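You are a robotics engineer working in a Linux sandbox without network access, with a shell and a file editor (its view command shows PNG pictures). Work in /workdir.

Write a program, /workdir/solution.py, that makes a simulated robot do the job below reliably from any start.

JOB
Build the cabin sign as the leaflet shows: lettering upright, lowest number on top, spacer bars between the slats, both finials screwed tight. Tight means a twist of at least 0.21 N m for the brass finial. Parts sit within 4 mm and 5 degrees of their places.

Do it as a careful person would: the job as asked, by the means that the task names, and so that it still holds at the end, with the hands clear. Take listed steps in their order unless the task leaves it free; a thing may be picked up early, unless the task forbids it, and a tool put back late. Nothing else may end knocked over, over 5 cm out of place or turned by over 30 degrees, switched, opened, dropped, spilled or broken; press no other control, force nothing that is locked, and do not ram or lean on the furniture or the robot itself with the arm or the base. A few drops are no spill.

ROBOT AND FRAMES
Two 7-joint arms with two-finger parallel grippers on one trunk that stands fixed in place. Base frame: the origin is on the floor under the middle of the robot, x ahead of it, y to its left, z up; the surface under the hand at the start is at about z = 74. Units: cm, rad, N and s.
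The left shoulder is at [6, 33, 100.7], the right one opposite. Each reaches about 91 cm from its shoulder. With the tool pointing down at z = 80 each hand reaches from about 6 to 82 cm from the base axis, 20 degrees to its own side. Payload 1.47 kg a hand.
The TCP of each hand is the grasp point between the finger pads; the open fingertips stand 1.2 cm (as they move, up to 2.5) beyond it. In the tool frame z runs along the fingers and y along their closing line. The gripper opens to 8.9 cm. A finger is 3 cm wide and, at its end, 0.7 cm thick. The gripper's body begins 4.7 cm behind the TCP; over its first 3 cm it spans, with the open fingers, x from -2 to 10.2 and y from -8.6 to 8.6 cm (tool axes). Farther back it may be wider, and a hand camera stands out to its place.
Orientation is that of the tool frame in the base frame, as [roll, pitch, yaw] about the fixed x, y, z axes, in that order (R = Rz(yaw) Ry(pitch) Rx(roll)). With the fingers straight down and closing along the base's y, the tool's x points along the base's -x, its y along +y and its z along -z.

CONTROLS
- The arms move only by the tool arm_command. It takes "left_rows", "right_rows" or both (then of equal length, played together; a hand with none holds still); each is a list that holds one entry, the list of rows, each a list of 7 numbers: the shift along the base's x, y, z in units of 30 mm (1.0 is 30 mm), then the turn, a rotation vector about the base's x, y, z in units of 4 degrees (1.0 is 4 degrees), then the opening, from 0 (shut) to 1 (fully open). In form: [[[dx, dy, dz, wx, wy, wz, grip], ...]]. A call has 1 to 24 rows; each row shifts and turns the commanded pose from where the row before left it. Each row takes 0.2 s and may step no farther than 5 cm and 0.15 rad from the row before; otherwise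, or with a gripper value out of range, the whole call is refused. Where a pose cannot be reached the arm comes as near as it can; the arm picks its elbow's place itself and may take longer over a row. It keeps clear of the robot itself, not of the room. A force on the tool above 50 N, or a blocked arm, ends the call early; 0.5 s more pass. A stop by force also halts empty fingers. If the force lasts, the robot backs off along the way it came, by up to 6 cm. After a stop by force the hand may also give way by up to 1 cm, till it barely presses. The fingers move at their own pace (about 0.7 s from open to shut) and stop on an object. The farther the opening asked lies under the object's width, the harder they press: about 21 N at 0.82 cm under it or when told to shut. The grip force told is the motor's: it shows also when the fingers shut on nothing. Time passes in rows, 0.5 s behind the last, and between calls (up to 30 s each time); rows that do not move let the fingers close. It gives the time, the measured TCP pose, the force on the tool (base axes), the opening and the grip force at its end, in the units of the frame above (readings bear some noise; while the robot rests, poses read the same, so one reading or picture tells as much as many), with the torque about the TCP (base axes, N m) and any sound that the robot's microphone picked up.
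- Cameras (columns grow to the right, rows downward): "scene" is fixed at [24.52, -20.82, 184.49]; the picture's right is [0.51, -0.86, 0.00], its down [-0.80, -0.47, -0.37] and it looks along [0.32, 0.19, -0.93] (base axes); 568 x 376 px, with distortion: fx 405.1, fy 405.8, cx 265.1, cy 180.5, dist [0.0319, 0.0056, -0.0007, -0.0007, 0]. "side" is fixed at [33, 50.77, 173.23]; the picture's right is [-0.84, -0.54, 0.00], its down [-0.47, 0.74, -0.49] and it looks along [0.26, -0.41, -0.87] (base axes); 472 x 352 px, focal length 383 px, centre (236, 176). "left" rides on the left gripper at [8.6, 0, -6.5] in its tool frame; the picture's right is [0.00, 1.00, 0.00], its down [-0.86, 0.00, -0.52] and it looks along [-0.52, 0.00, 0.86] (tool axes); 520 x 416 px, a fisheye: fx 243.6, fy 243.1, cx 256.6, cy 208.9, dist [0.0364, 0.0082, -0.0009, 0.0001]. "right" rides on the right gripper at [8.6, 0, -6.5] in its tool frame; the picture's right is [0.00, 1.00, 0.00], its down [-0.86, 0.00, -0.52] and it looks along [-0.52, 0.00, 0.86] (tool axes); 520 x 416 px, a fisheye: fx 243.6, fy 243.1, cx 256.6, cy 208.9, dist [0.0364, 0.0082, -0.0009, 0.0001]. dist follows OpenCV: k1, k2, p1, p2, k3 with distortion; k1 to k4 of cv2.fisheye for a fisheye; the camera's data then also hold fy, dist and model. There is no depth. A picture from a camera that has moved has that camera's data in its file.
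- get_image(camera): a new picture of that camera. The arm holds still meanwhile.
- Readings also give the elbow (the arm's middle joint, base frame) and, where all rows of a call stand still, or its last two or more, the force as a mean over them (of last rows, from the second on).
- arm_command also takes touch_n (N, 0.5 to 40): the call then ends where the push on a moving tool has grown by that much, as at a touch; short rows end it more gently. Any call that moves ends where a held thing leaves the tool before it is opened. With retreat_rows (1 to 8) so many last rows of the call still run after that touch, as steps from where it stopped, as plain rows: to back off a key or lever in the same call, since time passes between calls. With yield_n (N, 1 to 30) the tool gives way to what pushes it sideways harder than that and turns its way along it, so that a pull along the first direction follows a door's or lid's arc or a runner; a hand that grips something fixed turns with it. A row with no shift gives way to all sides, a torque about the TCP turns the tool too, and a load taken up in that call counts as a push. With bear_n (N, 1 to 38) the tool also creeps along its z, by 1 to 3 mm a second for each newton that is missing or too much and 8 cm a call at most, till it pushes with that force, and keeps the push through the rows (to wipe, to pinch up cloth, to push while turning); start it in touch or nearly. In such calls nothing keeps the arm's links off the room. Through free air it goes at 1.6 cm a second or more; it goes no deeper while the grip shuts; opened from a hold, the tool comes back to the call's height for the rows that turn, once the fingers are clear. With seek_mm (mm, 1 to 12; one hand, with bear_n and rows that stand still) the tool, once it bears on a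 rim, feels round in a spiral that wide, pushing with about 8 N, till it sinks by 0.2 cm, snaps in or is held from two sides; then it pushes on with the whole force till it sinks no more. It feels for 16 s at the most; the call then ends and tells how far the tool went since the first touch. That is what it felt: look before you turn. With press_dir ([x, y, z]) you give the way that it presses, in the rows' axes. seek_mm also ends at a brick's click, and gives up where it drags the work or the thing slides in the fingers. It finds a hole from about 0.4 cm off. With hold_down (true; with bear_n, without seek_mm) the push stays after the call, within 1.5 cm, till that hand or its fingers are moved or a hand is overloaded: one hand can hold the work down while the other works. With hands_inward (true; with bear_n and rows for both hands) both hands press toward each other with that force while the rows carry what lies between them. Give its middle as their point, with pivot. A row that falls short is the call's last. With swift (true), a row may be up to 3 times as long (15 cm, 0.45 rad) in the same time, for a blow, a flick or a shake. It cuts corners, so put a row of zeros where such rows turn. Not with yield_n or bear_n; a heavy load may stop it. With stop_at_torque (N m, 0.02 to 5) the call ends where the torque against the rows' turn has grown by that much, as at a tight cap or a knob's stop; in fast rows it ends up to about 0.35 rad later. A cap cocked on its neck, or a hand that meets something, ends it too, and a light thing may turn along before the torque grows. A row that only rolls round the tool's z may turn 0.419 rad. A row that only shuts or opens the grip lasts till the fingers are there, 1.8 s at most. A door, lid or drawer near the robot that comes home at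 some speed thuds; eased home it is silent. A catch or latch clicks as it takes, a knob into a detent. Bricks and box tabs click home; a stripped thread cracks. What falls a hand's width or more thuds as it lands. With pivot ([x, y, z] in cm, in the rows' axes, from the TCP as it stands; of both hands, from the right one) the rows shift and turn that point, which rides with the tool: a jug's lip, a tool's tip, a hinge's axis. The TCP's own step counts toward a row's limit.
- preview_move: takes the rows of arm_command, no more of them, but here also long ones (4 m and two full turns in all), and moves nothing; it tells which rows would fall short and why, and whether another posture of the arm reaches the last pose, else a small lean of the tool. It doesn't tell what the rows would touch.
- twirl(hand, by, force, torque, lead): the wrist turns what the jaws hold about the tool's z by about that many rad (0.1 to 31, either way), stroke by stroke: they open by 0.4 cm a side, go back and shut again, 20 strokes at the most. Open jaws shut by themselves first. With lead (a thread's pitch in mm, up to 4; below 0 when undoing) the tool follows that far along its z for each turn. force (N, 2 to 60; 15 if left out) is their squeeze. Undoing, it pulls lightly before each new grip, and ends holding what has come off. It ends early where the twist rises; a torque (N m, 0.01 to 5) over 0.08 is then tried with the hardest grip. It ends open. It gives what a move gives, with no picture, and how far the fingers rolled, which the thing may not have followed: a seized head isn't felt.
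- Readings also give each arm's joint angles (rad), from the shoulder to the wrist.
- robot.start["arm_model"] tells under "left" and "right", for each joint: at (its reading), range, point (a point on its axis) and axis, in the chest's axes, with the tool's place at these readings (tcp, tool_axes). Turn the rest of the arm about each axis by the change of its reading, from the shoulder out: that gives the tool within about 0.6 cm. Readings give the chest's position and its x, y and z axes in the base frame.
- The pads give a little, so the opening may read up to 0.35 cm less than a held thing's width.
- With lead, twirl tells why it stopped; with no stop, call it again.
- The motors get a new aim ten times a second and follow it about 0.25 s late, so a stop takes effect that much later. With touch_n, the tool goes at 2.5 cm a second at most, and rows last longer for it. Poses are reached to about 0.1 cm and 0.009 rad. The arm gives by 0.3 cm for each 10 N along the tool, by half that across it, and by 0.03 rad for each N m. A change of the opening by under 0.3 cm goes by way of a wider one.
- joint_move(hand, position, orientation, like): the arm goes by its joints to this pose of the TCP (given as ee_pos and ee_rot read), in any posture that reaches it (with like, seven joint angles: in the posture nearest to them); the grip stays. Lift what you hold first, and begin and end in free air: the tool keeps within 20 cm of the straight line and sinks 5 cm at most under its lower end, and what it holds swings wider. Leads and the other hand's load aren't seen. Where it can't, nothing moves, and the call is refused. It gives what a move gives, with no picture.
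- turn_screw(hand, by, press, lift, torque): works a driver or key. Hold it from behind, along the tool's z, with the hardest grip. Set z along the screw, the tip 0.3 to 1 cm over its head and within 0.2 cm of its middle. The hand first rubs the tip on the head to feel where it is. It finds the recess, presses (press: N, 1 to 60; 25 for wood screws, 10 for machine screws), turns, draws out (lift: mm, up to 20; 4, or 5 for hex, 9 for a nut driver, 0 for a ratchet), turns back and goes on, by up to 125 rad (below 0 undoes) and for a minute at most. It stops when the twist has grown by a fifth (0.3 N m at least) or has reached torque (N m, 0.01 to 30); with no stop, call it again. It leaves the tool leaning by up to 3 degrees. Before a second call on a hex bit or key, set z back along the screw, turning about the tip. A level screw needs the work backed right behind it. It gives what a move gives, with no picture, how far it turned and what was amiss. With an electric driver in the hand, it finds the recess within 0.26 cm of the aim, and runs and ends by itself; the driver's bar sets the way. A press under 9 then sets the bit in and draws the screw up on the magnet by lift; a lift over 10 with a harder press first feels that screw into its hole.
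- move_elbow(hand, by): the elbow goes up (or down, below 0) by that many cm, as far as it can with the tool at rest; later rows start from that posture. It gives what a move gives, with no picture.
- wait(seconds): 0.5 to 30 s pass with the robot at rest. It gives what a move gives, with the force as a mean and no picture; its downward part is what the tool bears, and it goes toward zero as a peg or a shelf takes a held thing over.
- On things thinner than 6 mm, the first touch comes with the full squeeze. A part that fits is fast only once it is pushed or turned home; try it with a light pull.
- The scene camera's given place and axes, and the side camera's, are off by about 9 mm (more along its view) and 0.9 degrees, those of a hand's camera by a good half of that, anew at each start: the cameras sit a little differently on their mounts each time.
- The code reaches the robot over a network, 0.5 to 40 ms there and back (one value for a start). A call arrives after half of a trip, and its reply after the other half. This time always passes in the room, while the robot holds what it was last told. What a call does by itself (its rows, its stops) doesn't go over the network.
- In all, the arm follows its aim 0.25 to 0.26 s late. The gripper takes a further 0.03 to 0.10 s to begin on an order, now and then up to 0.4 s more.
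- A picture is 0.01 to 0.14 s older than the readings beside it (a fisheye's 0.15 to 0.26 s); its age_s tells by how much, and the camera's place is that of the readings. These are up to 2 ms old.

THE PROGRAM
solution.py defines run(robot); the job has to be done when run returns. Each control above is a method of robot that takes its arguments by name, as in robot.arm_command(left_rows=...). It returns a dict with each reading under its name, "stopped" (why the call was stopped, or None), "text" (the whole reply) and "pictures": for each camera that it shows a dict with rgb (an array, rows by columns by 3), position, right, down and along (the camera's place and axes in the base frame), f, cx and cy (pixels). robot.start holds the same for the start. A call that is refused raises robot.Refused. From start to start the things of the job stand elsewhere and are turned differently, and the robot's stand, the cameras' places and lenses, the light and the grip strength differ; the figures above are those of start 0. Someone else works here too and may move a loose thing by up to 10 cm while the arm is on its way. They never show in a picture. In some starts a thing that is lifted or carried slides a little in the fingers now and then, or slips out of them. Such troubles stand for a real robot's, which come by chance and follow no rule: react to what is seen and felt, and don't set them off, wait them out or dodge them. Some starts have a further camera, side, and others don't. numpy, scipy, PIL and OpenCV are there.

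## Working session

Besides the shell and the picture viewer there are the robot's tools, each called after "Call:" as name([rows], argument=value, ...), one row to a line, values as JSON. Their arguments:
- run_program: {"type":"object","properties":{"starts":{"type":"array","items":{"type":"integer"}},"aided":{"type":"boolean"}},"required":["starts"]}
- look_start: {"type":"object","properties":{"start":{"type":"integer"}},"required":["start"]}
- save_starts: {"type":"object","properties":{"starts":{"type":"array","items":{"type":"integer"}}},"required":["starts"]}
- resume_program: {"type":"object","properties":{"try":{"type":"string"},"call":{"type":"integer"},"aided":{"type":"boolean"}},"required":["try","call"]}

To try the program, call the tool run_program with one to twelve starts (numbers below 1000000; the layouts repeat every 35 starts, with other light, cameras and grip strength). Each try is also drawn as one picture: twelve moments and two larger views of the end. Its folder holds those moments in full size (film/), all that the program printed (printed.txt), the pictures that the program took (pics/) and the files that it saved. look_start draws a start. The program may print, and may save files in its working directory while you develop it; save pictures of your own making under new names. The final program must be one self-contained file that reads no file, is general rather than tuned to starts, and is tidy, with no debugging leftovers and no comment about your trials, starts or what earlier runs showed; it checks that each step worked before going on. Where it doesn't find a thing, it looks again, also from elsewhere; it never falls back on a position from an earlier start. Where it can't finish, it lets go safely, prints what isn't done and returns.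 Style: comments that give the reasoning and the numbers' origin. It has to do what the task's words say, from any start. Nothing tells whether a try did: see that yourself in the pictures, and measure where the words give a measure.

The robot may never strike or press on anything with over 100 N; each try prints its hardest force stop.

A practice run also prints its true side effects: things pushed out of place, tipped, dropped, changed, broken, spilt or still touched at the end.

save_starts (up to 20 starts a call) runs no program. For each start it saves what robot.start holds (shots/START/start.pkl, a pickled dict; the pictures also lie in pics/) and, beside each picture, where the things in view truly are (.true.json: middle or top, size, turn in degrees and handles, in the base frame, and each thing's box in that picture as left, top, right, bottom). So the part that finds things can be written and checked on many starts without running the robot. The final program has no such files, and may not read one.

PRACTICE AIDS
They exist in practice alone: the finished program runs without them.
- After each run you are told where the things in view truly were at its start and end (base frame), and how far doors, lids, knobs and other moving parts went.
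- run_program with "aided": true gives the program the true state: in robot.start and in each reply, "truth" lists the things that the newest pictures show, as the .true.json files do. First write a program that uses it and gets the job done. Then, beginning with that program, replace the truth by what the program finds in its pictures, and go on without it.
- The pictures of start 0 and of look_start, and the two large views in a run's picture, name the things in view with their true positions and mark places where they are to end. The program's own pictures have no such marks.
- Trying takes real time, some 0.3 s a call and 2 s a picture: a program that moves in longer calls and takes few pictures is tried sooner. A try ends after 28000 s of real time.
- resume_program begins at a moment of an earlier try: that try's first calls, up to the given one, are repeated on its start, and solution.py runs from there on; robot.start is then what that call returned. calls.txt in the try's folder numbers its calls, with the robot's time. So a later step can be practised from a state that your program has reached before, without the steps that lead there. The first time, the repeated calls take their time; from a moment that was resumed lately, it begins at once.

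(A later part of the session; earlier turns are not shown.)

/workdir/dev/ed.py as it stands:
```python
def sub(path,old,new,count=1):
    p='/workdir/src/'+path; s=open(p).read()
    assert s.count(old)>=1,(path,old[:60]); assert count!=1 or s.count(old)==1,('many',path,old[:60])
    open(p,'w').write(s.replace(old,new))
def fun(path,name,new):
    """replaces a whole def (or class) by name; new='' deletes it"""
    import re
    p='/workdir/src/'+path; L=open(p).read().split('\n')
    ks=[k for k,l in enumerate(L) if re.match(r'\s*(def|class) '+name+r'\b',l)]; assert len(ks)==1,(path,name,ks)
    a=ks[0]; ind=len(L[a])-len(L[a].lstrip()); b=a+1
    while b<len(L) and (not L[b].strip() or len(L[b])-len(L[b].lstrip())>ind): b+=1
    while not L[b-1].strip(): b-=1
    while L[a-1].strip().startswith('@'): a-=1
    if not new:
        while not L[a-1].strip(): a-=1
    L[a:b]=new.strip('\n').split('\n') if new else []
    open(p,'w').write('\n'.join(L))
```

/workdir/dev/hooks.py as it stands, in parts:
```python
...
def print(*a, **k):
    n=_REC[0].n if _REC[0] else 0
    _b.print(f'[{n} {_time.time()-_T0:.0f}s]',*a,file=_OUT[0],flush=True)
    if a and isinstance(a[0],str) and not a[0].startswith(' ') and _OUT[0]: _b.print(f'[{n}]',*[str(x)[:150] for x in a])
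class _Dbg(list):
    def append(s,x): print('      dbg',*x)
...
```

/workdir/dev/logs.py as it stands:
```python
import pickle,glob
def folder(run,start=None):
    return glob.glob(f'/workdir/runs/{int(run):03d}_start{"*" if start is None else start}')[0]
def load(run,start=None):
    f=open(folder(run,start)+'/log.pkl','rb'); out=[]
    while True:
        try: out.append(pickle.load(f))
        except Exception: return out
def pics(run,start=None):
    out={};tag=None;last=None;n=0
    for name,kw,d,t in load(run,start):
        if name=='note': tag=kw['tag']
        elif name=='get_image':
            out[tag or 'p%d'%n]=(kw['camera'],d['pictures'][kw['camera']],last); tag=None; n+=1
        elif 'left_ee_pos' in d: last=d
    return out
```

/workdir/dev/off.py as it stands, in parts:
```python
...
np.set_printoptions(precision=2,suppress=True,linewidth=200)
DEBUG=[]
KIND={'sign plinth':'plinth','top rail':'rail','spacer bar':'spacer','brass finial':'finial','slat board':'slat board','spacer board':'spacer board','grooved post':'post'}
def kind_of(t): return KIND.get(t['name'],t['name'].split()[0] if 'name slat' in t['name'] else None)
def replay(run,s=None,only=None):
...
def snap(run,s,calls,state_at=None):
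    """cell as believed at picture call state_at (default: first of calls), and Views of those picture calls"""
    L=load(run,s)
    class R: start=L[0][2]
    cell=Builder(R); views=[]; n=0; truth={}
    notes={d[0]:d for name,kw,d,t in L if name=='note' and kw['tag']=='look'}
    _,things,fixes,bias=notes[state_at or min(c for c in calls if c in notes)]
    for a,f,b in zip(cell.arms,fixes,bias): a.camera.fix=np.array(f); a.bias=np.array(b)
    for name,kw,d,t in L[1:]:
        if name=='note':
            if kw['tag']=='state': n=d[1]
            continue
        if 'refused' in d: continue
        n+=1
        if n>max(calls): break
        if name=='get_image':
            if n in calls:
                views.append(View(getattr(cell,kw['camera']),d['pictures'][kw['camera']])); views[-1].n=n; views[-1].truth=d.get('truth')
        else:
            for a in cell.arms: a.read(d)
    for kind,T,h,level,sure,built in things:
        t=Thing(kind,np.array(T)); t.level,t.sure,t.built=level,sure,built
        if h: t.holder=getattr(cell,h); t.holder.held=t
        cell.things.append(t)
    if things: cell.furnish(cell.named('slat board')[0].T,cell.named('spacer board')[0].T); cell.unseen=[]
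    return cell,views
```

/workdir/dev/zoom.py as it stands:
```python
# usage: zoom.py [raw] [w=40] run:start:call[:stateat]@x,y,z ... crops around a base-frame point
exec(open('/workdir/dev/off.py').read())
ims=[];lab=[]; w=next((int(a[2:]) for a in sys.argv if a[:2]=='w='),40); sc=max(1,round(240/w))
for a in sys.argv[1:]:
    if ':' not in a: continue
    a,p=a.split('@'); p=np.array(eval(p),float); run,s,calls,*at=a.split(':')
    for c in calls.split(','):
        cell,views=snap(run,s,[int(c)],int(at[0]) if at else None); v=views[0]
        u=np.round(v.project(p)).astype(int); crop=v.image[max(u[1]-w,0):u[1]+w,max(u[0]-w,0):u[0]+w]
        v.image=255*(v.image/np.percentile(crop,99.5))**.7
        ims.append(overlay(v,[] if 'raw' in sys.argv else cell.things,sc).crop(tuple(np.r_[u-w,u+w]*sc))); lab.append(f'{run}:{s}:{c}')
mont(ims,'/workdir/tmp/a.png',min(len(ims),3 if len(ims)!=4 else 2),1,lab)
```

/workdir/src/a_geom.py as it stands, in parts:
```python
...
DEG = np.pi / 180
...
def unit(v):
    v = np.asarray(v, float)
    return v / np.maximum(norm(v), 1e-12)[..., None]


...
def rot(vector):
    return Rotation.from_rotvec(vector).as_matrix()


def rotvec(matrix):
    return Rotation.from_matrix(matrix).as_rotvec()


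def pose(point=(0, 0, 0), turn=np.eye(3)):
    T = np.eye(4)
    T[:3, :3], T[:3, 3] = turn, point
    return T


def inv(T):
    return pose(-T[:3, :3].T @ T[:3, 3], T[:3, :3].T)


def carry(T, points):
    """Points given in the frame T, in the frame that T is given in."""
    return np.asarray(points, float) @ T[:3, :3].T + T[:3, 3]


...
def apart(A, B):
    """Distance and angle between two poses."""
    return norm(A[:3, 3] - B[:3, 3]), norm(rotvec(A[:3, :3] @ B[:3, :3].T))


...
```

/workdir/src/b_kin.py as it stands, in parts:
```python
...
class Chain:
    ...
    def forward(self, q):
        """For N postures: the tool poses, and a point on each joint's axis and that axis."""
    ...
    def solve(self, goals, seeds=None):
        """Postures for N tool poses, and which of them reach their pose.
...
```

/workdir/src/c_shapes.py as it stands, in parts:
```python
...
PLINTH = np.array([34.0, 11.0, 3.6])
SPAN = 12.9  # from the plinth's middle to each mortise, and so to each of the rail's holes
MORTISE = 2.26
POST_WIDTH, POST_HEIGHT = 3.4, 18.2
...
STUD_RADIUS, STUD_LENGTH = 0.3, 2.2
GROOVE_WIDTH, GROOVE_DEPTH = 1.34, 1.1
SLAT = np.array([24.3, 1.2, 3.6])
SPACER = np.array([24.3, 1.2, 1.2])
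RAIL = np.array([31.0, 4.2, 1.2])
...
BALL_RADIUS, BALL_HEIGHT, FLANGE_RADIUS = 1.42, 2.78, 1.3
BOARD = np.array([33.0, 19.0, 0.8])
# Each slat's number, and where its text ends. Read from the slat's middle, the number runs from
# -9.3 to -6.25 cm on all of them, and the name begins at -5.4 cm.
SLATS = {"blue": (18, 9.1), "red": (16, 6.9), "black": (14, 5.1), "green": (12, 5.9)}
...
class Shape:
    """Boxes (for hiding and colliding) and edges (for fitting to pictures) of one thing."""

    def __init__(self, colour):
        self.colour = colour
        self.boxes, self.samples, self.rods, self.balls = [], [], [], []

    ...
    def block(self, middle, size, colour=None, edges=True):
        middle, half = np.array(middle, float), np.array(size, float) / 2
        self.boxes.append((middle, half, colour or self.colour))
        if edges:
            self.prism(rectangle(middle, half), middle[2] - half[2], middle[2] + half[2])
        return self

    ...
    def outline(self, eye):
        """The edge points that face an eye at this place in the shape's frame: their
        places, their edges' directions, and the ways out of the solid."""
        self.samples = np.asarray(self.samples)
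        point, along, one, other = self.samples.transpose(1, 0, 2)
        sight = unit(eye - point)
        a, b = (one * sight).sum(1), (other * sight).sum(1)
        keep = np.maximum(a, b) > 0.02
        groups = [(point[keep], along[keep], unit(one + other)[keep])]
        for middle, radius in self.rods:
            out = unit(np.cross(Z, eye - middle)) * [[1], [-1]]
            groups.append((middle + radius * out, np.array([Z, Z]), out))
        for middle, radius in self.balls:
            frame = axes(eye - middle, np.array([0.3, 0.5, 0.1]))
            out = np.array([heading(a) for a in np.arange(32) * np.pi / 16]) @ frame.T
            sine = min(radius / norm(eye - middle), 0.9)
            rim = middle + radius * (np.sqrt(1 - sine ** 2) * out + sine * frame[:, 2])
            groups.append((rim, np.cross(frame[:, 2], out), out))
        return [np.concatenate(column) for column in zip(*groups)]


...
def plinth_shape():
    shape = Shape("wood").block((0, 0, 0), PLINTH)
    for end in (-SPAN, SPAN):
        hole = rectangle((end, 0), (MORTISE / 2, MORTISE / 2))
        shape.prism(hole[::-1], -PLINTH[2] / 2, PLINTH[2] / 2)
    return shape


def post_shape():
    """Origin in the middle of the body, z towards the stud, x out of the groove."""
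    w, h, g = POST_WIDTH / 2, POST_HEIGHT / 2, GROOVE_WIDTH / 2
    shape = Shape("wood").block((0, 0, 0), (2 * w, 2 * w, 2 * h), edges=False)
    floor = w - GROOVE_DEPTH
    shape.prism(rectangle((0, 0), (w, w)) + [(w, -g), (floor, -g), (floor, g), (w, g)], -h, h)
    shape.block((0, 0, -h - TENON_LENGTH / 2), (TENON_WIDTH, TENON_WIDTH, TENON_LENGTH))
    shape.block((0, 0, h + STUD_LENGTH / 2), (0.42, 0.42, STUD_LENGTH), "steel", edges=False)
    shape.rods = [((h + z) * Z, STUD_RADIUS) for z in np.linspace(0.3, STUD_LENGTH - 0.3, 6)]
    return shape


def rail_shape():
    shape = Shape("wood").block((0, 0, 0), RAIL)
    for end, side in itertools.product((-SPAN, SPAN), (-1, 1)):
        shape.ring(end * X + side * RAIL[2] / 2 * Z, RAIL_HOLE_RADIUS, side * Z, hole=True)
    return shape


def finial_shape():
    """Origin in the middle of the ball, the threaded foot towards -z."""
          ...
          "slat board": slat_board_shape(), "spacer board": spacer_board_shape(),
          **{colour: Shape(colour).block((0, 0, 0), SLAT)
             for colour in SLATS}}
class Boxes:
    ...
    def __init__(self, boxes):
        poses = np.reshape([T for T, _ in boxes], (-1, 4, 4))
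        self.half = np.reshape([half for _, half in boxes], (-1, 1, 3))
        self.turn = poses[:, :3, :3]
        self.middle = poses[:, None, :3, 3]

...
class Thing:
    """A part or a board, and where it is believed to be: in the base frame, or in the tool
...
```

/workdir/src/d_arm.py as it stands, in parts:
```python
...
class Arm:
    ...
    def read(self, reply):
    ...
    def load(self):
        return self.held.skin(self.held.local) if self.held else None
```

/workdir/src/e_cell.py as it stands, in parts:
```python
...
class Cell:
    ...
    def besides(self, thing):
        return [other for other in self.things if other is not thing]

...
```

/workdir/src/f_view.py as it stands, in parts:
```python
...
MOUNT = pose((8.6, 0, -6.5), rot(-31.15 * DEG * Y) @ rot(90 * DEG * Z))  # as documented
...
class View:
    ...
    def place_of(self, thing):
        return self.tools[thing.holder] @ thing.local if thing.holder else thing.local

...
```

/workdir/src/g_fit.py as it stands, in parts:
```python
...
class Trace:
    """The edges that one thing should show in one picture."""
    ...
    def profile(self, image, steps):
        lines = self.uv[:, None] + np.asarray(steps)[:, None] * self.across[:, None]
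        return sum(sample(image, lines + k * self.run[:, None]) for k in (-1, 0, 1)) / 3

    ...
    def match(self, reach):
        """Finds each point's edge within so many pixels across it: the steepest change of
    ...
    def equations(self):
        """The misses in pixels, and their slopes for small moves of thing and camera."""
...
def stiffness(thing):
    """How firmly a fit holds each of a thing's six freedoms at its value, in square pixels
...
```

View /workdir/tmp/a.png

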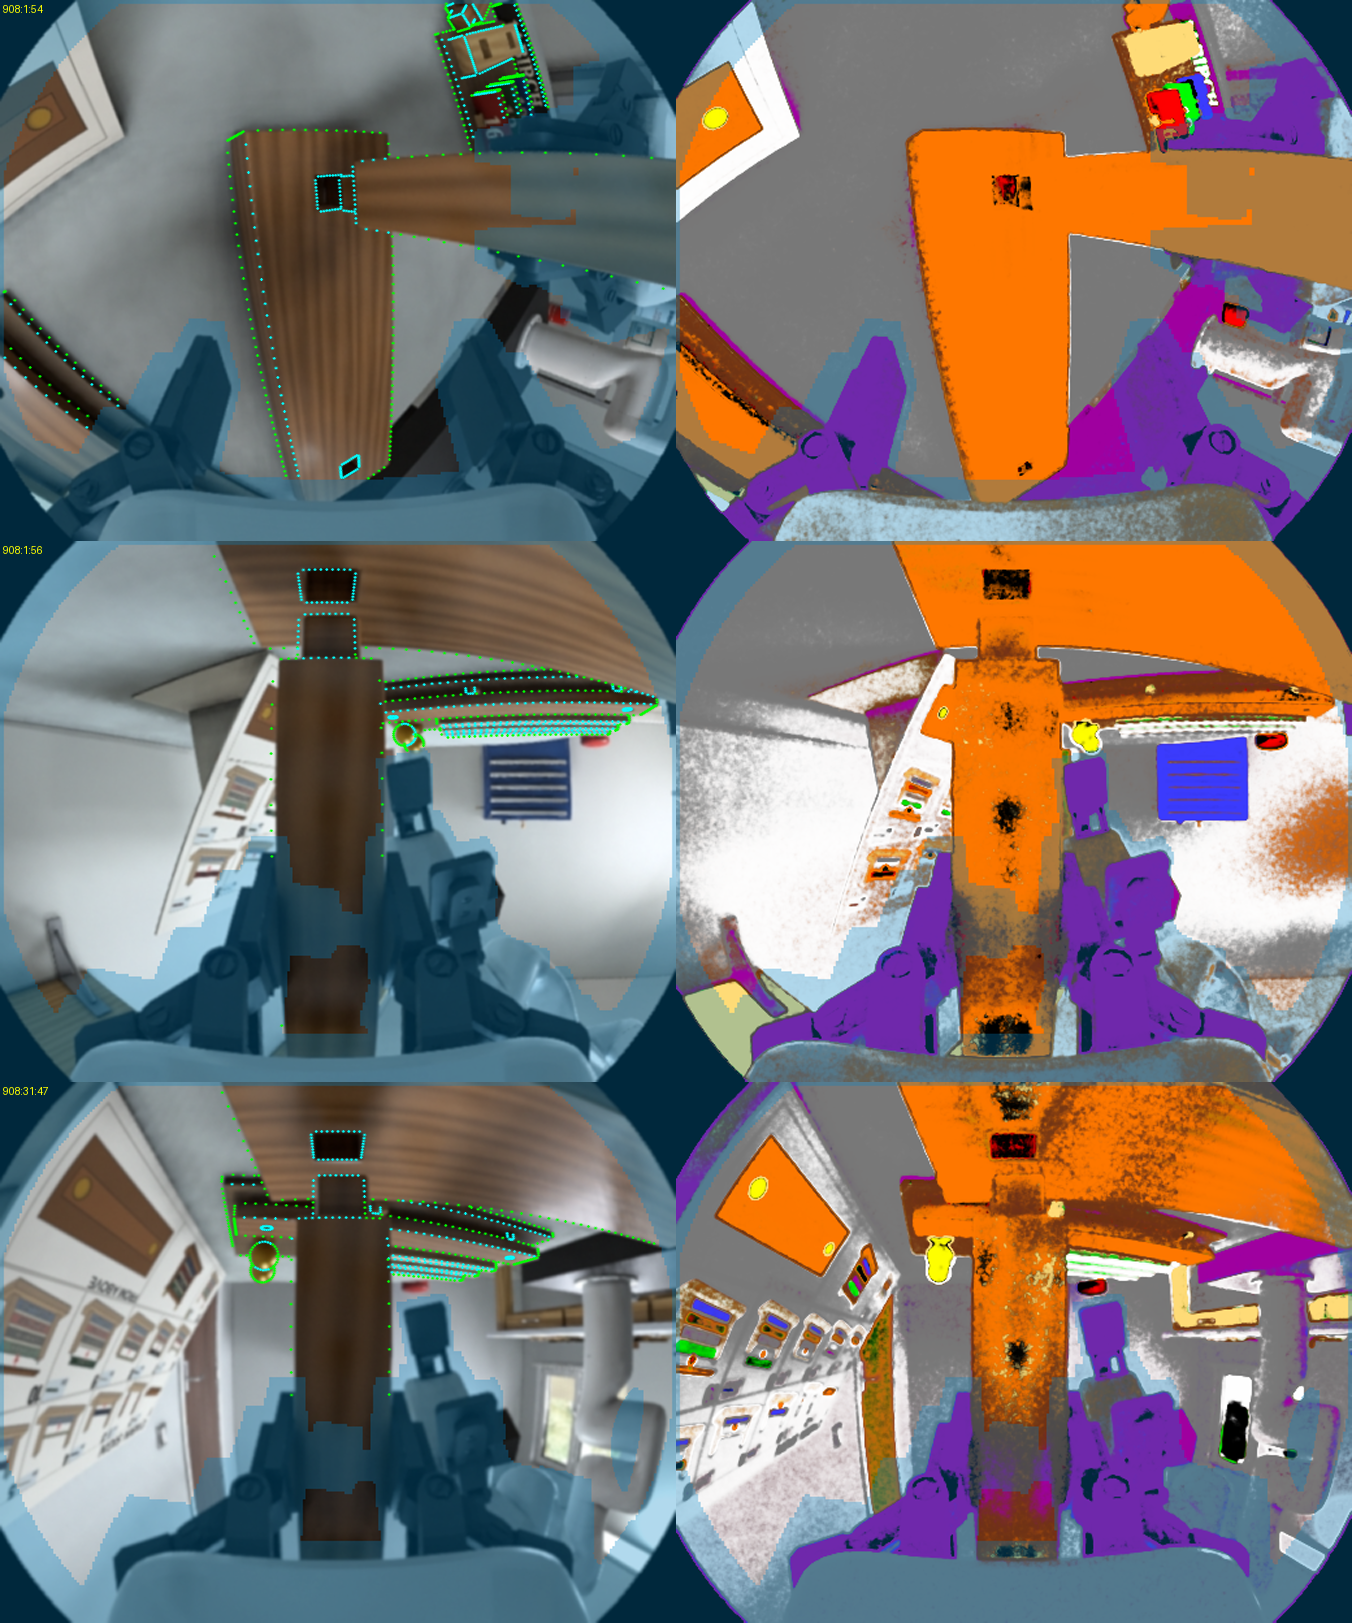

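```bash
cd /workdir && export OMP_NUM_THREADS=1 OPENBLAS_NUM_THREADS=1; python3 - <<'E'
p='dev/off.py'; s=open(p).read()
s=s.replace("    _,things,fixes,bias=notes[state_at or min(c for c in calls if c in notes)]","    calls=[max(k for k in notes if k<=c) for c in calls]\n    _,things,fixes,bias=notes[max(k for k in notes if k<=state_at) if state_at else min(calls)]")
s=s.replace("DEBUG=[]","DEBUG=[]\nimport os\nif os.path.exists('/workdir/tmp/a.png'): os.remove('/workdir/tmp/a.png')")
open(p,'w').write(s)
E
python3 dev/zoom.py 10:1:67,68@59.6,-0.3,78.5 10:34:59,60@43.1,-5.9,78.5
```

```text
(no output)
```

View /workdir/tmp/a.png

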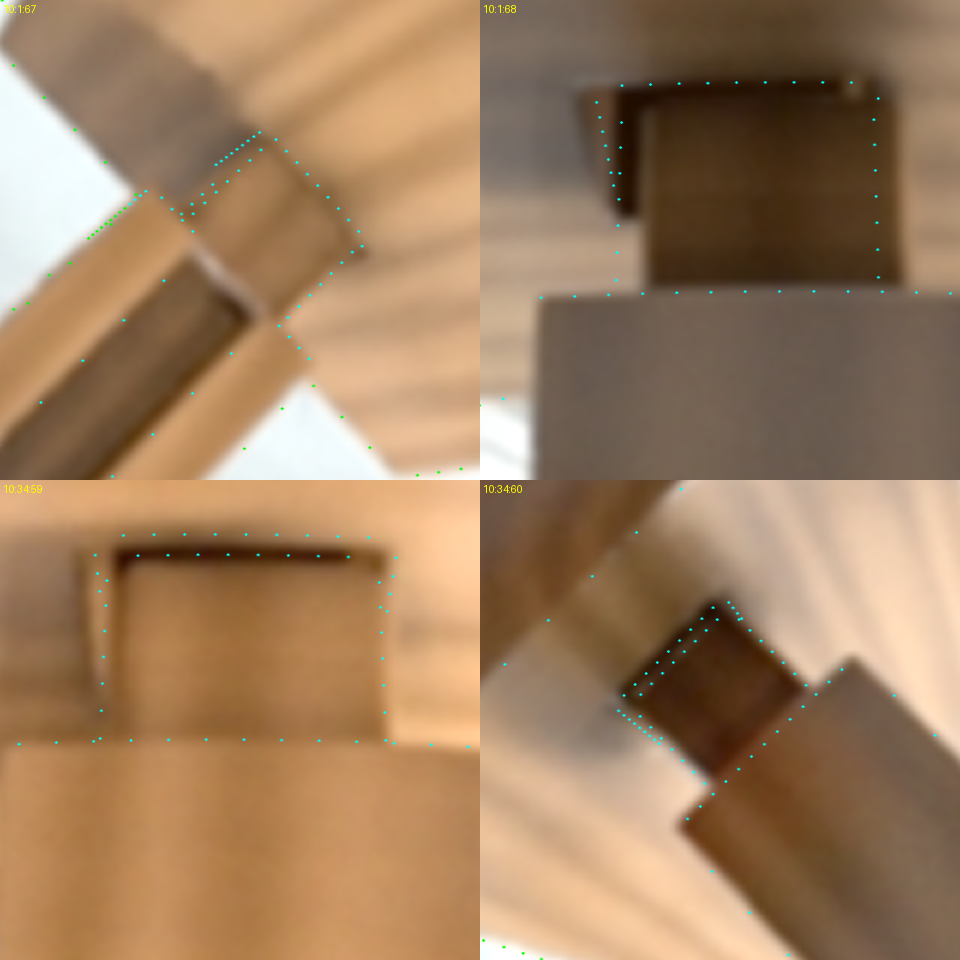

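```bash
cd /workdir && export OMP_NUM_THREADS=1 OPENBLAS_NUM_THREADS=1; cat > dev/dims.py <<'E'
# bundle adjustment with the kit's sizes free. usage: dims.py run:start ...
exec(open('/workdir/dev/off.py').read())
from scipy.spatial import cKDTree
G=globals()
P=['PLINTH[0]','PLINTH[1]','SPAN','MORTISE','POST_WIDTH','POST_HEIGHT','TENON_WIDTH','TENON_LENGTH','GROOVE_WIDTH','GROOVE_DEPTH','STUD_RADIUS','SLAT[0]','SLAT[1]','SLAT[2]','SPACER[0]','SPACER[1]','RAIL[0]','RAIL[1]','RAIL_HOLE_RADIUS','BALL_RADIUS','FLANGE_RADIUS']
def shapes(): return {"plinth": plinth_shape(), "post": post_shape(), "rail": rail_shape(),"finial": finial_shape(), "spacer": Shape("cream").block((0, 0, 0), SPACER),**{c: Shape(c).block((0, 0, 0), SLAT) for c in SLATS}}
def bump(n,d): exec(f'{n}+={d}',G)
def gather(run,s):
    L=load(run,s); notes={d[0]:d for name,kw,d,t in L if name=='note' and kw['tag']=='look'}
    calls=sorted(notes); first=next(c for c in calls if notes[c][1])
    cell,views=snap(run,s,calls,first); scenes=[]; cur=[None]*15; key=[None]*15
    for v in views:
        now=notes[max(v.n,first)][1]; later=[notes[c][1] for c in calls if c>max(v.n,first)][:2]; sc=[]
        for i,st in enumerate(now):
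            for l in later:
                if l[i][2]==st[2] and l[i][5]==st[5] and apart(np.array(l[i][1]),np.array(st[1]))[0]<1.5: st=l[i]
            kind,T,h,level,sure,built=st; T=np.array(T); k=(h,built and sum(t[5] for t in now))
            if cur[i] is None or key[i]!=k or max(apart(T,cur[i].local))>.5:
                cur[i]=Thing(kind,T); cur[i].holder=h and getattr(cell,h); cur[i].level=level; key[i]=k
            sc.append(cur[i])
        scenes.append((v,sc))
    return cell,scenes
if __name__=='__main__':
  data=[gather(*a.split(':')) for a in sys.argv[1:] if ':' in a]
  lens='lens' in sys.argv
  bias=0
  for it,reach in enumerate((3,3,2.5,2,2,1.5,1.5)):
    base=shapes(); pert=[]
    for n in P: bump(n,1e-4); pert.append(shapes()); bump(n,-1e-4)
    idx={}; N=len(P)+1; firm=[30]*len(P)+[1e2]
    for cell,scenes in data:
        for a in cell.arms: idx[a.camera]=N; N+=9; firm+=[3]*3+[1e4]*3+([1e2,.1,.1] if lens else [1e12]*3)
        for v,sc in scenes:
            for t in sc:
                if t not in idx: idx[t]=N; N+=6; firm+=list(stiffness(t) if not t.holder else [1]*3+[30]*3); t.shape=base.get(t.kind,t.shape)
    H=np.diag(np.array(firm,float)); b=np.zeros(N); res=[]; perview=[]
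    for cell,scenes in data:
        for v,sc in scenes:
            Hv=np.eye(3)*1; bv=np.zeros(3)
            for t in sc:
                if t.kind not in base: continue
                tr=Trace(v,t,[o for o in sc if o is not t])
                if len(tr.uv)<3: continue
                tr.match(reach); miss,sl=tr.equations()
                sg=np.clip(tr.profile(v.brightness,(-2,2))@[1,-1],-1.2,1.2); miss=miss-bias*sg
                w=tr.weight/(1+(miss/(reach/3))**2)
                eye=carry(inv(v.place_of(t)),v.eye); J=np.zeros((len(w),len(P)+1)); J[:,-1]=sg
                p0=t.shape.outline(eye)[0]; nn=cKDTree(p0).query(tr.points)[1]
                for j,ps in enumerate(pert):
                    p1=ps[t.kind].outline(eye)[0]
                    if len(p1)==len(p0): J[:,j]=(sl[:,:3]*(p1-p0)[nn]).sum(1)/1e-4
                JL=np.c_[((tr.uv-v.camera.centre)*tr.across).sum(1),tr.across]
                J=np.hstack([J,sl,JL]); slots=np.r_[np.arange(len(P)+1),idx[t]+np.arange(6),idx[v.camera]+np.arange(9)]
                H[np.ix_(slots,slots)]+=J.T@(J*w[:,None]); b[slots]+=J.T@(w*miss); res.append((miss,tr.weight))
                Hv+=sl[:,9:].T@(sl[:,9:]*w[:,None]); bv+=sl[:,9:].T@(w*miss)
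            perview.append(np.linalg.solve(Hv,bv)/DEG)
    st=np.linalg.solve(H,b); sd=np.sqrt(np.diag(np.linalg.inv(H)))
    for n,d in zip(P,st): bump(n,d+1e-4*np.pi)
    bias+=st[len(P)]
    for o,i in idx.items():
        ch=pose(st[i:i+3],rot(st[i+3:i+6]))
        if isinstance(o,Camera): o.fix=o.fix@ch; o.focal=o.focal*(1+st[i+6]); o.centre=o.centre+st[i+7:i+9]; o.tot=getattr(o,'tot',0)+st[i:i+9]
        else: o.local=o.local@ch
    m,w=map(np.concatenate,zip(*res)); print(it,'median |miss|',np.median(np.abs(m[w>.4])).round(3),'bias',round(bias,3),'per-view rot rms',np.sqrt(np.mean(np.square(perview),0)).round(3))
  print(', '.join(f'{n}={eval(n):.3f}({e:.3f})' for n,e in zip(P,sd)))
  for o in idx:
    if isinstance(o,Camera): print('cam change',o.tot[:3],o.tot[3:6]/DEG,o.tot[6]*100,o.tot[7:])
    elif o.holder: print('held',o.kind,o.local[:3,3],np.round(o.local[1,:3]/DEG,2),round(float(carry(inv(o.local),1.2*Z)@o.local[1,:3]),3))
E
(python3 dev/dims.py 10:1 10:34 908:31 > tmp/d1.txt & python3 dev/dims.py lens 10:1 10:34 908:31 > tmp/d2.txt; wait); tail -n +6 tmp/d1.txt tmp/d2.txt
```

```text
==> tmp/d1.txt <==
5 median |miss| 0.247 bias 0.146 per-view rot rms [0.03 0.03 0.02]
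6 median |miss| 0.243 bias 0.151 per-view rot rms [0.03 0.03 0.02]
PLINTH[0]=33.863(0.013), PLINTH[1]=10.897(0.007), SPAN=12.975(0.006), MORTISE=2.278(0.009), POST_WIDTH=3.361(0.004), POST_HEIGHT=18.160(0.011), TENON_WIDTH=1.989(0.008), TENON_LENGTH=2.139(0.009), GROOVE_WIDTH=1.380(0.019), GROOVE_DEPTH=0.870(0.041), STUD_RADIUS=0.271(0.013), SLAT[0]=24.190(0.011), SLAT[1]=1.147(0.006), SLAT[2]=3.607(0.012), SPACER[0]=24.178(0.018), SPACER[1]=1.166(0.009), RAIL[0]=30.945(0.017), RAIL[1]=4.091(0.010), RAIL_HOLE_RADIUS=0.383(0.008), BALL_RADIUS=1.362(0.006), FLANGE_RADIUS=1.302(0.183)
cam change [-0.07 -0.01  0.06] [-0.03  0.03  0.08] 5.260955977297858e-06 [-0. -0.]
cam change [-0.15 -0.01  0.04] [-0.09  0.05  0.06] -3.473189435474102e-06 [-0.  0.]
held post [-0.98  0.01  1.25] [57.29 -0.86 -0.27] -0.009
cam change [-0.03  0.    0.03] [-0.01  0.01  0.01] 6.196904599032388e-06 [ 0. -0.]
cam change [-0.06  0.15  0.1 ] [ 0.15 -0.04  0.06] -1.900154517256082e-06 [-0.  0.]
held post [-0.95  0.04  1.12] [57.29  0.96 -0.12] -0.035
cam change [-0.03  0.    0.03] [0.   0.   0.02] 4.766777478541667e-06 [-0.  0.]
cam change [-0.12 -0.    0.02] [-0.01  0.05  0.02] -9.217948130219777e-07 [-0.  0.]
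held post [-0.96  0.03  1.09] [57.29 -0.96 -0.22] -0.034

==> tmp/d2.txt <==
5 median |miss| 0.24 bias 0.161 per-view rot rms [0.03 0.02 0.02]
6 median |miss| 0.235 bias 0.166 per-view rot rms [0.03 0.02 0.02]
PLINTH[0]=33.872(0.013), PLINTH[1]=10.905(0.007), SPAN=12.977(0.006), MORTISE=2.286(0.009), POST_WIDTH=3.363(0.005), POST_HEIGHT=18.159(0.011), TENON_WIDTH=1.990(0.008), TENON_LENGTH=2.140(0.009), GROOVE_WIDTH=1.382(0.019), GROOVE_DEPTH=0.881(0.041), STUD_RADIUS=0.273(0.013), SLAT[0]=24.187(0.011), SLAT[1]=1.144(0.006), SLAT[2]=3.619(0.012), SPACER[0]=24.176(0.018), SPACER[1]=1.161(0.009), RAIL[0]=30.954(0.018), RAIL[1]=4.091(0.010), RAIL_HOLE_RADIUS=0.385(0.008), BALL_RADIUS=1.365(0.007), FLANGE_RADIUS=1.302(0.183)
cam change [-0.11 -0.01 -0.11] [0.08 0.01 0.06] 0.37111422602417277 [-0.41 -0.42]
cam change [-0.15 -0.03  0.09] [-0.08 -0.01  0.05] -0.10280289344773393 [-0.32 -0.17]
held post [-0.97  0.03  1.22] [57.29 -0.8  -0.16] -0.027
cam change [-0.03  0.02 -0.05] [0.04 0.22 0.03] 0.234741590932811 [ 0.78 -0.03]
cam change [-0.06  0.15  0.11] [-0.33 -0.04 -0.06] -0.04119056273802705 [-0.06  2.09]
held post [-0.92  0.04  1.09] [57.29  0.53 -0.13] -0.04
cam change [-0.05  0.04 -0.1 ] [-0.08  0.18  0.05] 0.2926120609875464 [0.53 0.53]
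cam change [-0.15 -0.03  0.06] [ 0.03 -0.18  0.01] -0.081518788341586 [-1.19 -0.31]
held post [-0.98  0.02  1.13] [57.28 -1.48 -0.22] -0.023
```

```bash
cd /workdir && export OMP_NUM_THREADS=1 OPENBLAS_NUM_THREADS=1; cat > tmp/e.py <<'E'
import sys; sys.path.insert(0,'/workdir/dev')
from ed import *
sub('c_shapes.py','SPAN = 12.9 ','SPAN = 13.0 ')
sub('c_shapes.py','MORTISE = 2.26','MORTISE = 2.3')
sub('c_shapes.py','= 1.34, 1.1','= 1.4, 1.0')
sub('c_shapes.py','BOARD = np.array([33.0, 19.0, 0.8])\n','BOARD = np.array([33.0, 19.0, 0.8])\nROUNDING = {"plinth": 0.1, "post": 0.05, "rail": 0.1, "slat": 0.1, "spacer": 0.05}\n')
sub('c_shapes.py','''    def __init__(self, colour):
        self.colour = colour
''','''    def __init__(self, colour, rounding=0.0):
        self.colour, self.rounding = colour, rounding
''')
sub('c_shapes.py','''        groups = [(point[keep], along[keep], unit(one + other)[keep])]''','''        # A rounded edge shows where the line of sight grazes it, or else along its middle.
        grazed = np.abs(b)[:, None] * one + np.abs(a)[:, None] * other
        crest = unit(np.where((a * b < 0)[:, None], grazed, one + other))
        outer = (np.abs(point) > self.half - 0.01).sum(1) > 1
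        point = point + self.rounding * outer[:, None] * (crest - one - other)
        groups = [(point[keep], along[keep], unit(one + other)[keep])]''')
sub('c_shapes.py','Shape("wood").block((0, 0, 0), PLINTH)','Shape("wood", ROUNDING["plinth"]).block((0, 0, 0), PLINTH)')
sub('c_shapes.py','Shape("wood").block((0, 0, 0), (2','Shape("wood", ROUNDING["post"]).block((0, 0, 0), (2')
sub('c_shapes.py','Shape("wood").block((0, 0, 0), RAIL)','Shape("wood", ROUNDING["rail"]).block((0, 0, 0), RAIL)')
sub('c_shapes.py','Shape("cream")','Shape("cream", ROUNDING["spacer"])')
sub('c_shapes.py','Shape(colour)','Shape(colour, ROUNDING["slat"])')
p='/workdir/dev/dims.py'; s=open(p).read()
s=s.replace("'FLANGE_RADIUS']","'FLANGE_RADIUS']+[f'ROUNDING[\"{k}\"]' for k in ROUNDING]\nif 'nominal' in sys.argv: P=[p for p in P if p[:4] not in('PLIN','SLAT','SPAC') and p[:5]!='RAIL[' and p!='POST_WIDTH']").replace('Shape("cream")','Shape("cream", ROUNDING["spacer"])').replace('Shape(c)','Shape(c,ROUNDING["slat"])')
open(p,'w').write(s)
E
python3 tmp/e.py; (python3 dev/dims.py 10:1 10:34 908:31 > tmp/d1.txt & python3 dev/dims.py nominal 10:1 10:34 908:31 > tmp/d2.txt; wait); tail -n +7 tmp/d1.txt tmp/d2.txt | sed 's/ [-0-9.]*e-0.*//'
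```

```text
==> tmp/d1.txt <==
6 median |miss| 0.236 bias 0.137 per-view rot rms [0.03 0.02 0.02]
PLINTH[0]=33.876(0.016), PLINTH[1]=10.911(0.014), SPAN=12.972(0.006), MORTISE=2.276(0.009), POST_WIDTH=3.335(0.009), POST_HEIGHT=18.124(0.015), TENON_WIDTH=1.985(0.008), TENON_LENGTH=2.155(0.011), GROOVE_WIDTH=1.368(0.019), GROOVE_DEPTH=0.875(0.041), STUD_RADIUS=0.272(0.013), SLAT[0]=24.193(0.014), SLAT[1]=1.156(0.014), SLAT[2]=3.610(0.018), SPACER[0]=24.205(0.021), SPACER[1]=1.205(0.016), RAIL[0]=31.092(0.075), RAIL[1]=4.101(0.025), RAIL_HOLE_RADIUS=0.376(0.008), BALL_RADIUS=1.360(0.006), FLANGE_RADIUS=1.302(0.183), ROUNDING["plinth"]=0.034(0.019), ROUNDING["post"]=-0.062(0.022), ROUNDING["rail"]=0.595(0.060), ROUNDING["slat"]=0.019(0.026), ROUNDING["spacer"]=0.072(0.026)
cam change [-0.07 -0.05  0.07] [-0.06  0.04  0.06]
cam change [-0.16 -0.04  0.06] [-0.12  0.07  0.01]
held post [-0.96  0.01  1.25] [57.29 -0.83 -0.21] -0.01
cam change [-0.03 -0.01  0.04] [-0.02  0.02  0.01]
cam change [-0.07  0.16  0.1 ] [ 0.17 -0.03  0.05]
held post [-0.95  0.03  1.12] [57.29  0.77 -0.14] -0.033
cam change [-0.03 -0.01  0.04] [-0.02  0.01  0.02]
cam change [-0.11 -0.    0.03] [-0.    0.04  0.03]
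held post [-0.97  0.03  1.11] [57.29 -1.06 -0.24] -0.028

==> tmp/d2.txt <==
6 median |miss| 0.239 bias 0.171 per-view rot rms [0.03 0.02 0.02]
SPAN=12.976(0.006), MORTISE=2.295(0.009), POST_HEIGHT=18.193(0.013), TENON_WIDTH=1.986(0.008), TENON_LENGTH=2.119(0.010), GROOVE_WIDTH=1.389(0.020), GROOVE_DEPTH=0.871(0.040), STUD_RADIUS=0.271(0.013), RAIL_HOLE_RADIUS=0.382(0.008), BALL_RADIUS=1.363(0.007), FLANGE_RADIUS=1.302(0.183), ROUNDING["plinth"]=0.154(0.015), ROUNDING["post"]=0.076(0.011), ROUNDING["rail"]=0.792(0.054), ROUNDING["slat"]=0.117(0.008), ROUNDING["spacer"]=0.101(0.015)
cam change [-0.08 -0.08  0.05] [-0.11  0.04  0.07]
cam change [-0.14 -0.07  0.07] [-0.15  0.06  0.01]
held post [-0.93  0.05  1.2 ] [57.29 -0.81 -0.06] -0.045
cam change [-0.01 -0.02  0.02] [-0.02 -0.01  0.01]
cam change [-0.08  0.15  0.06] [0.15 0.01 0.06]
held post [-0.93  0.05  1.13] [57.28  1.25 -0.05] -0.053
cam change [-0.01  0.01  0.03] [ 0.01 -0.02  0.02]
cam change [-0.13 -0.04  0.  ] [-0.07  0.08  0.03]
held post [-0.9   0.03  1.04] [57.28 -1.27 -0.21] -0.028
```

```bash
cd /workdir && export OMP_NUM_THREADS=1 OPENBLAS_NUM_THREADS=1; cat > tmp/e.py <<'E'
import sys,re; sys.path.insert(0,'/workdir/dev')
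from ed import *
p='/workdir/src/c_shapes.py'; s=open(p).read()
s=re.sub(r', ROUNDING\["\w+"\]','',s); s=re.sub(r'ROUNDING = .*\n','',s)
s=s.replace('''    def __init__(self, colour, rounding=0.0):
        self.colour, self.rounding = colour, rounding
''','''    def __init__(self, colour):
        self.colour = colour
''')
s=s[:s.index('        # A rounded edge')]+s[s.index('        groups = [(point[keep]'):]
open(p,'w').write(s)
p='/workdir/dev/dims.py'; s=open(p).read()
s=s.replace("+[f'ROUNDING[\"{k}\"]' for k in ROUNDING]",""); s=re.sub(r', ?ROUNDING\["\w+"\]','',s)
s=s.replace("    for v in views:\n","    for v in views:\n        if 'survey' in sys.argv and v.n>=first: break\n")
open(p,'w').write(s)
E
python3 tmp/e.py; (python3 dev/dims.py survey 10:1 10:34 908:31 > tmp/d1.txt & python3 dev/dims.py survey nominal 10:1 10:34 908:31 > tmp/d2.txt; wait); tail -n +7 tmp/d1.txt tmp/d2.txt | sed 's/ [-0-9.]*e-0.*//'
python3 - <<'E'
exec(open('/workdir/dev/off.py').read())
# mean edge profile across the plinth's rim in a close view
c,v=snap(10,1,[54]); v=v[0]
L=[l for l in load(10,1) if l[0]=='get_image']
t=c.right.held; tr=Trace(v,t,c.besides(t)); tr.match(3); tr.uv=tr.found
k=tr.rim&(tr.weight>.8); st=np.arange(-5,5.1,.5); pr=tr.profile(v.image,st)[k].mean(0); print(k.sum()); print(pr.T.round(0)); print(np.diff(pr.T).round(0))
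E
```

```text
==> tmp/d1.txt <==
6 median |miss| 0.198 bias 0.097 per-view rot rms [0.02 0.02 0.02]
PLINTH[0]=33.908(0.017), PLINTH[1]=10.905(0.010), SPAN=12.987(0.007), MORTISE=2.276(0.013), POST_WIDTH=3.353(0.007), POST_HEIGHT=18.162(0.016), TENON_WIDTH=2.002(0.016), TENON_LENGTH=2.133(0.018), GROOVE_WIDTH=1.359(0.029), GROOVE_DEPTH=0.906(0.037), STUD_RADIUS=0.265(0.015), SLAT[0]=24.157(0.014), SLAT[1]=1.205(0.009), SLAT[2]=3.595(0.023), SPACER[0]=24.196(0.018), SPACER[1]=1.186(0.011), RAIL[0]=30.949(0.019), RAIL[1]=4.106(0.012), RAIL_HOLE_RADIUS=0.370(0.009), BALL_RADIUS=1.350(0.008), FLANGE_RADIUS=1.302(0.183)
cam change [0.01 0.02 0.04] [ 0.02 -0.01  0.03]
cam change [-0.03  0.    0.03] [-0.02 -0.01  0.02]
cam change [-0.01  0.01  0.04] [0.01 0.02 0.  ]
cam change [-0.01 -0.    0.04] [ 0.   -0.02 -0.  ]
cam change [0.   0.01 0.04] [ 0.   -0.    0.03]
cam change [-0.03  0.02  0.04] [-0.   -0.02  0.02]

==> tmp/d2.txt <==
6 median |miss| 0.223 bias 0.082 per-view rot rms [0.03 0.02 0.02]
SPAN=13.001(0.007), MORTISE=2.274(0.012), POST_HEIGHT=18.160(0.016), TENON_WIDTH=2.005(0.016), TENON_LENGTH=2.143(0.018), GROOVE_WIDTH=1.357(0.029), GROOVE_DEPTH=0.939(0.037), STUD_RADIUS=0.263(0.016), RAIL_HOLE_RADIUS=0.367(0.009), BALL_RADIUS=1.350(0.008), FLANGE_RADIUS=1.302(0.183)
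cam change [-0.01 -0.   -0.01] [-0.    0.01  0.02]
cam change [-0.01 -0.02 -0.02] [-0.03  0.    0.01]
cam change [-0.02  0.    0.  ] [ 0.01  0.02 -0.  ]
cam change [ 0.02 -0.04  0.  ] [-0.03 -0.03 -0.  ]
cam change [-0.01  0.01 -0.01] [ 0.02 -0.    0.02]
cam change [-0.   -0.02 -0.01] [-0.05 -0.01  0.02]
53
[[ 97.  97.  96.  95.  93.  91.  89.  89.  91.  97. 106. 114. 121. 125. 126. 126. 126. 125. 125. 125. 125.]
 [ 67.  67.  66.  66.  65.  64.  64.  67.  73.  83.  95. 108. 118. 125. 128. 129. 130. 129. 129. 129. 130.]
 [ 42.  42.  42.  42.  42.  42.  44.  49.  58.  70.  86. 101. 113. 121. 126. 128. 128. 128. 128. 128. 128.]]
[[-0. -1. -1. -2. -2. -2. -0.  3.  6.  8.  8.  7.  4.  2.  0. -0. -0. -0. -0.  0.]
 [-0. -0. -1. -1. -1.  0.  3.  6. 10. 12. 12. 10.  7.  3.  1.  0. -0. -0.  0.  0.]
 [-0. -0. -0. -0.  0.  2.  5.  9. 13. 15. 15. 12.  8.  4.  2.  1.  0. -0. -0.  0.]]
```

```bash
cd /workdir && export OMP_NUM_THREADS=1 OPENBLAS_NUM_THREADS=1; python3 - <<'E'
exec(open('/workdir/dev/off.py').read())
for s,side in((1,'right'),(34,'left')):
    L=load(10,s)
    class R: start=L[0][2]
    c=Cell(R); a=getattr(c,side)
    for n,kw,d,t in L:
        if n=='get_image' and kw['camera']==side:
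            p=d['pictures'][side]; T=pose(p['position'],rot(rotvec(np.column_stack([p['right'],p['down'],p['along']]))))@inv(MOUNT)
            F=a.chain.forward(a.q)[0][0]
            print(a.tool[:3,3].round(0),a.tool[:3,2].round(1),a.tool[:3,0].round(1),'cam-ee',T[:3,3]-a.tool[:3,3],rotvec(T[:3,:3]@a.tool[:3,:3].T)/DEG,'fk-ee',F[:3,3]-a.tool[:3,3],rotvec(F[:3,:3]@a.tool[:3,:3].T)/DEG)
        elif n!='note' and side+'_ee_pos' in d: a.read(d)
    print({k:v for k,v in p.items() if k!='rgb'})
E
```

```text
[ 48. -20. 105.] [ 0.5 -0.  -0.9] [ 0.9 -0.   0.5] cam-ee [-0.03 -0.01  0.03] [-0.02  0.01  0.07] fk-ee [-0.03  0.03 -0.02] [-0.01  0.04  0.15]
[ 41. -32. 105.] [ 0.5  0.2 -0.9] [0.8 0.4 0.5] cam-ee [-0.02  0.01  0.  ] [-0.07 -0.04 -0.01] fk-ee [-0.02  0.02 -0.02] [ 0.    0.   -0.07]
[ 57. -15. 104.] [ 0.6  0.2 -0.8] [0.8 0.2 0.6] cam-ee [-0.03 -0.01  0.02] [-0.05 -0.08 -0.03] fk-ee [-0.07  0.04 -0.04] [ 0.06  0.   -0.02]
[ 45. -23. 104.] [ 0.1 -0.5 -0.9] [ 0.2 -0.8  0.5] cam-ee [-0.08 -0.04  0.  ] [-0.04  0.01  0.04] fk-ee [-0.04  0.06  0.02] [ 0.02 -0.01  0.02]
[56. -3. 87.] [ 0.6 -0.5 -0.6] [ 0.5 -0.4  0.8] cam-ee [-0.04 -0.05  0.01] [-0.13 -0.03 -0.02] fk-ee [ 0.02 -0.07  0.01] [-0.07 -0.04 -0.16]
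[ 70. -23.  92.] [-0.1  0.5 -0.8] [ 0.1 -0.8 -0.6] cam-ee [-0.08 -0.02 -0.03] [-0.03 -0.04 -0.02] fk-ee [ 0.01 -0.05  0.03] [-0.01 -0.06 -0.07]
[ 64. -16.  94.] [ 0.2  0.2 -0.9] [-0.7 -0.6 -0.3] cam-ee [-0.1  -0.01 -0.07] [-0.03 -0.06  0.01] fk-ee [-0.02  0.07  0.03] [ 0.07 -0.06  0.06]
[ 68. -13.  84.] [ 0.5  0.2 -0.9] [0.8 0.3 0.5] cam-ee [-0.07  0.01  0.01] [-0.05 -0.03  0.02] fk-ee [-0.03 -0.01 -0.04] [ 0.06  0.02 -0.09]
[59. -2. 91.] [ 0.4  0.8 -0.5] [-0.2 -0.5 -0.9] cam-ee [-0.08  0.02 -0.01] [-0.07 -0.01  0.03] fk-ee [-0.05  0.11  0.06] [0.1  0.02 0.07]
[59. -2. 89.] [ 0.4  0.8 -0.5] [-0.2 -0.5 -0.9] cam-ee [-0.1   0.02 -0.06] [-0.08  0.01  0.06] fk-ee [-0.01  0.03  0.04] [ 0.03 -0.04  0.02]
[59. -2. 89.] [ 0.4  0.8 -0.5] [-0.2 -0.5 -0.9] cam-ee [-0.07  0.03 -0.01] [-0.07 -0.01 -0.01] fk-ee [ 0.01 -0.03 -0.04] [ 0.01  0.05 -0.09]
[59. -2. 89.] [ 0.4  0.8 -0.5] [-0.2 -0.5 -0.9] cam-ee [-0.09  0.02 -0.03] [-0.02 -0.02  0.07] fk-ee [-0.08  0.08  0.  ] [0.05 0.04 0.1 ]
{'position': array([ 54.42, -10.68,  84.51]), 'right': array([-0.9 ,  0.43,  0.  ]), 'down': array([-0.01, -0.02,  1.  ]), 'along': array([0.43, 0.9 , 0.02]), 'f': 243.6, 'cx': 256.6, 'cy': 208.9, 'fy': 243.1, 'dist': array([ 0.04,  0.01, -0.  ,  0.  ]), 'model': 'fisheye', 'age_s': 0.207}
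[ 48.  22. 105.] [ 0.5  0.  -0.9] [ 0.9 -0.   0.5] cam-ee [ 0.5   0.   -0.01] [-0.09 -0.05 -0.04] fk-ee [-0.01 -0.02 -0.01] [ 0.03  0.02 -0.13]
[ 40.  32. 105.] [ 0.5 -0.2 -0.9] [ 0.8 -0.4  0.5] cam-ee [ 0.43 -0.22 -0.03] [ 0.03 -0.06  0.03] fk-ee [-0.04  0.05 -0.07] [0.05 0.13 0.13]
[ 56.  12. 104.] [ 0.6 -0.1 -0.8] [ 0.8 -0.2  0.6] cam-ee [ 0.45 -0.13  0.01] [-0.04 -0.07 -0.02] fk-ee [-0.    0.03 -0.03] [ 0.06  0.02 -0.04]
[ 50.  26. 105.] [ 0.1 -0.4 -0.9] [ 0.2 -0.9  0.4] cam-ee [ 0.17 -0.41 -0.06] [-0.05 -0.03 -0.05] fk-ee [-0.01  0.04  0.  ] [-0.01  0.04 -0.02]
[ 52.  27. 104.] [ 0.1  0.5 -0.9] [0.2 0.8 0.5] cam-ee [ 0.1   0.42 -0.02] [ 0.   -0.05 -0.04] fk-ee [-0.01  0.04  0.  ] [ 0.05  0.   -0.01]
[ 47.  50. 104.] [ 0.5 -0.2 -0.8] [ 0.8 -0.1  0.5] cam-ee [ 0.46 -0.08 -0.01] [-0.04 -0.05 -0.07] fk-ee [-0.04 -0.05 -0.03] [-0.03  0.06 -0.13]
[73.  5. 84.] [ 0.5 -0.2 -0.9] [ 0.8 -0.4  0.5] cam-ee [ 0.47 -0.15 -0.02] [-0.06 -0.13  0.01] fk-ee [-0.03  0.03 -0.08] [ 0.01  0.01 -0.  ]
[41. -6. 91.] [ 0.9 -0.2 -0.5] [-0.5  0.1 -0.9] cam-ee [ 0.08 -0.01 -0.45] [-0.01 -0.08 -0.04] fk-ee [0.06 0.02 0.05] [-0.05 -0.07  0.05]
[42. -6. 89.] [ 0.9 -0.2 -0.5] [-0.5  0.1 -0.9] cam-ee [ 0.06 -0.02 -0.4 ] [-0.02 -0.08 -0.07] fk-ee [-0.02 -0.03  0.03] [-0.03 -0.05 -0.04]
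[42. -6. 89.] [ 0.9 -0.2 -0.5] [-0.5  0.1 -0.9] cam-ee [ 0.07 -0.02 -0.41] [-0.02 -0.08 -0.07] fk-ee [-0.01 -0.03  0.02] [-0.03 -0.05 -0.04]
[42. -6. 89.] [ 0.8 -0.2 -0.5] [-0.5  0.1 -0.9] cam-ee [ 0.06 -0.02 -0.45] [-0.04 -0.09 -0.08] fk-ee [-0.02  0.01  0.01] [-0.04 -0.03 -0.09]
{'position': array([31.89, -3.8 , 84.52]), 'right': array([ 0.19,  0.98, -0.  ]), 'down': array([-0.02,  0.01,  1.  ]), 'along': array([ 0.98, -0.19,  0.02]), 'f': 243.6, 'cx': 256.6, 'cy': 208.9, 'fy': 243.1, 'dist': array([ 0.04,  0.01, -0.  ,  0.  ]), 'model': 'fisheye', 'age_s': 0.187}
```

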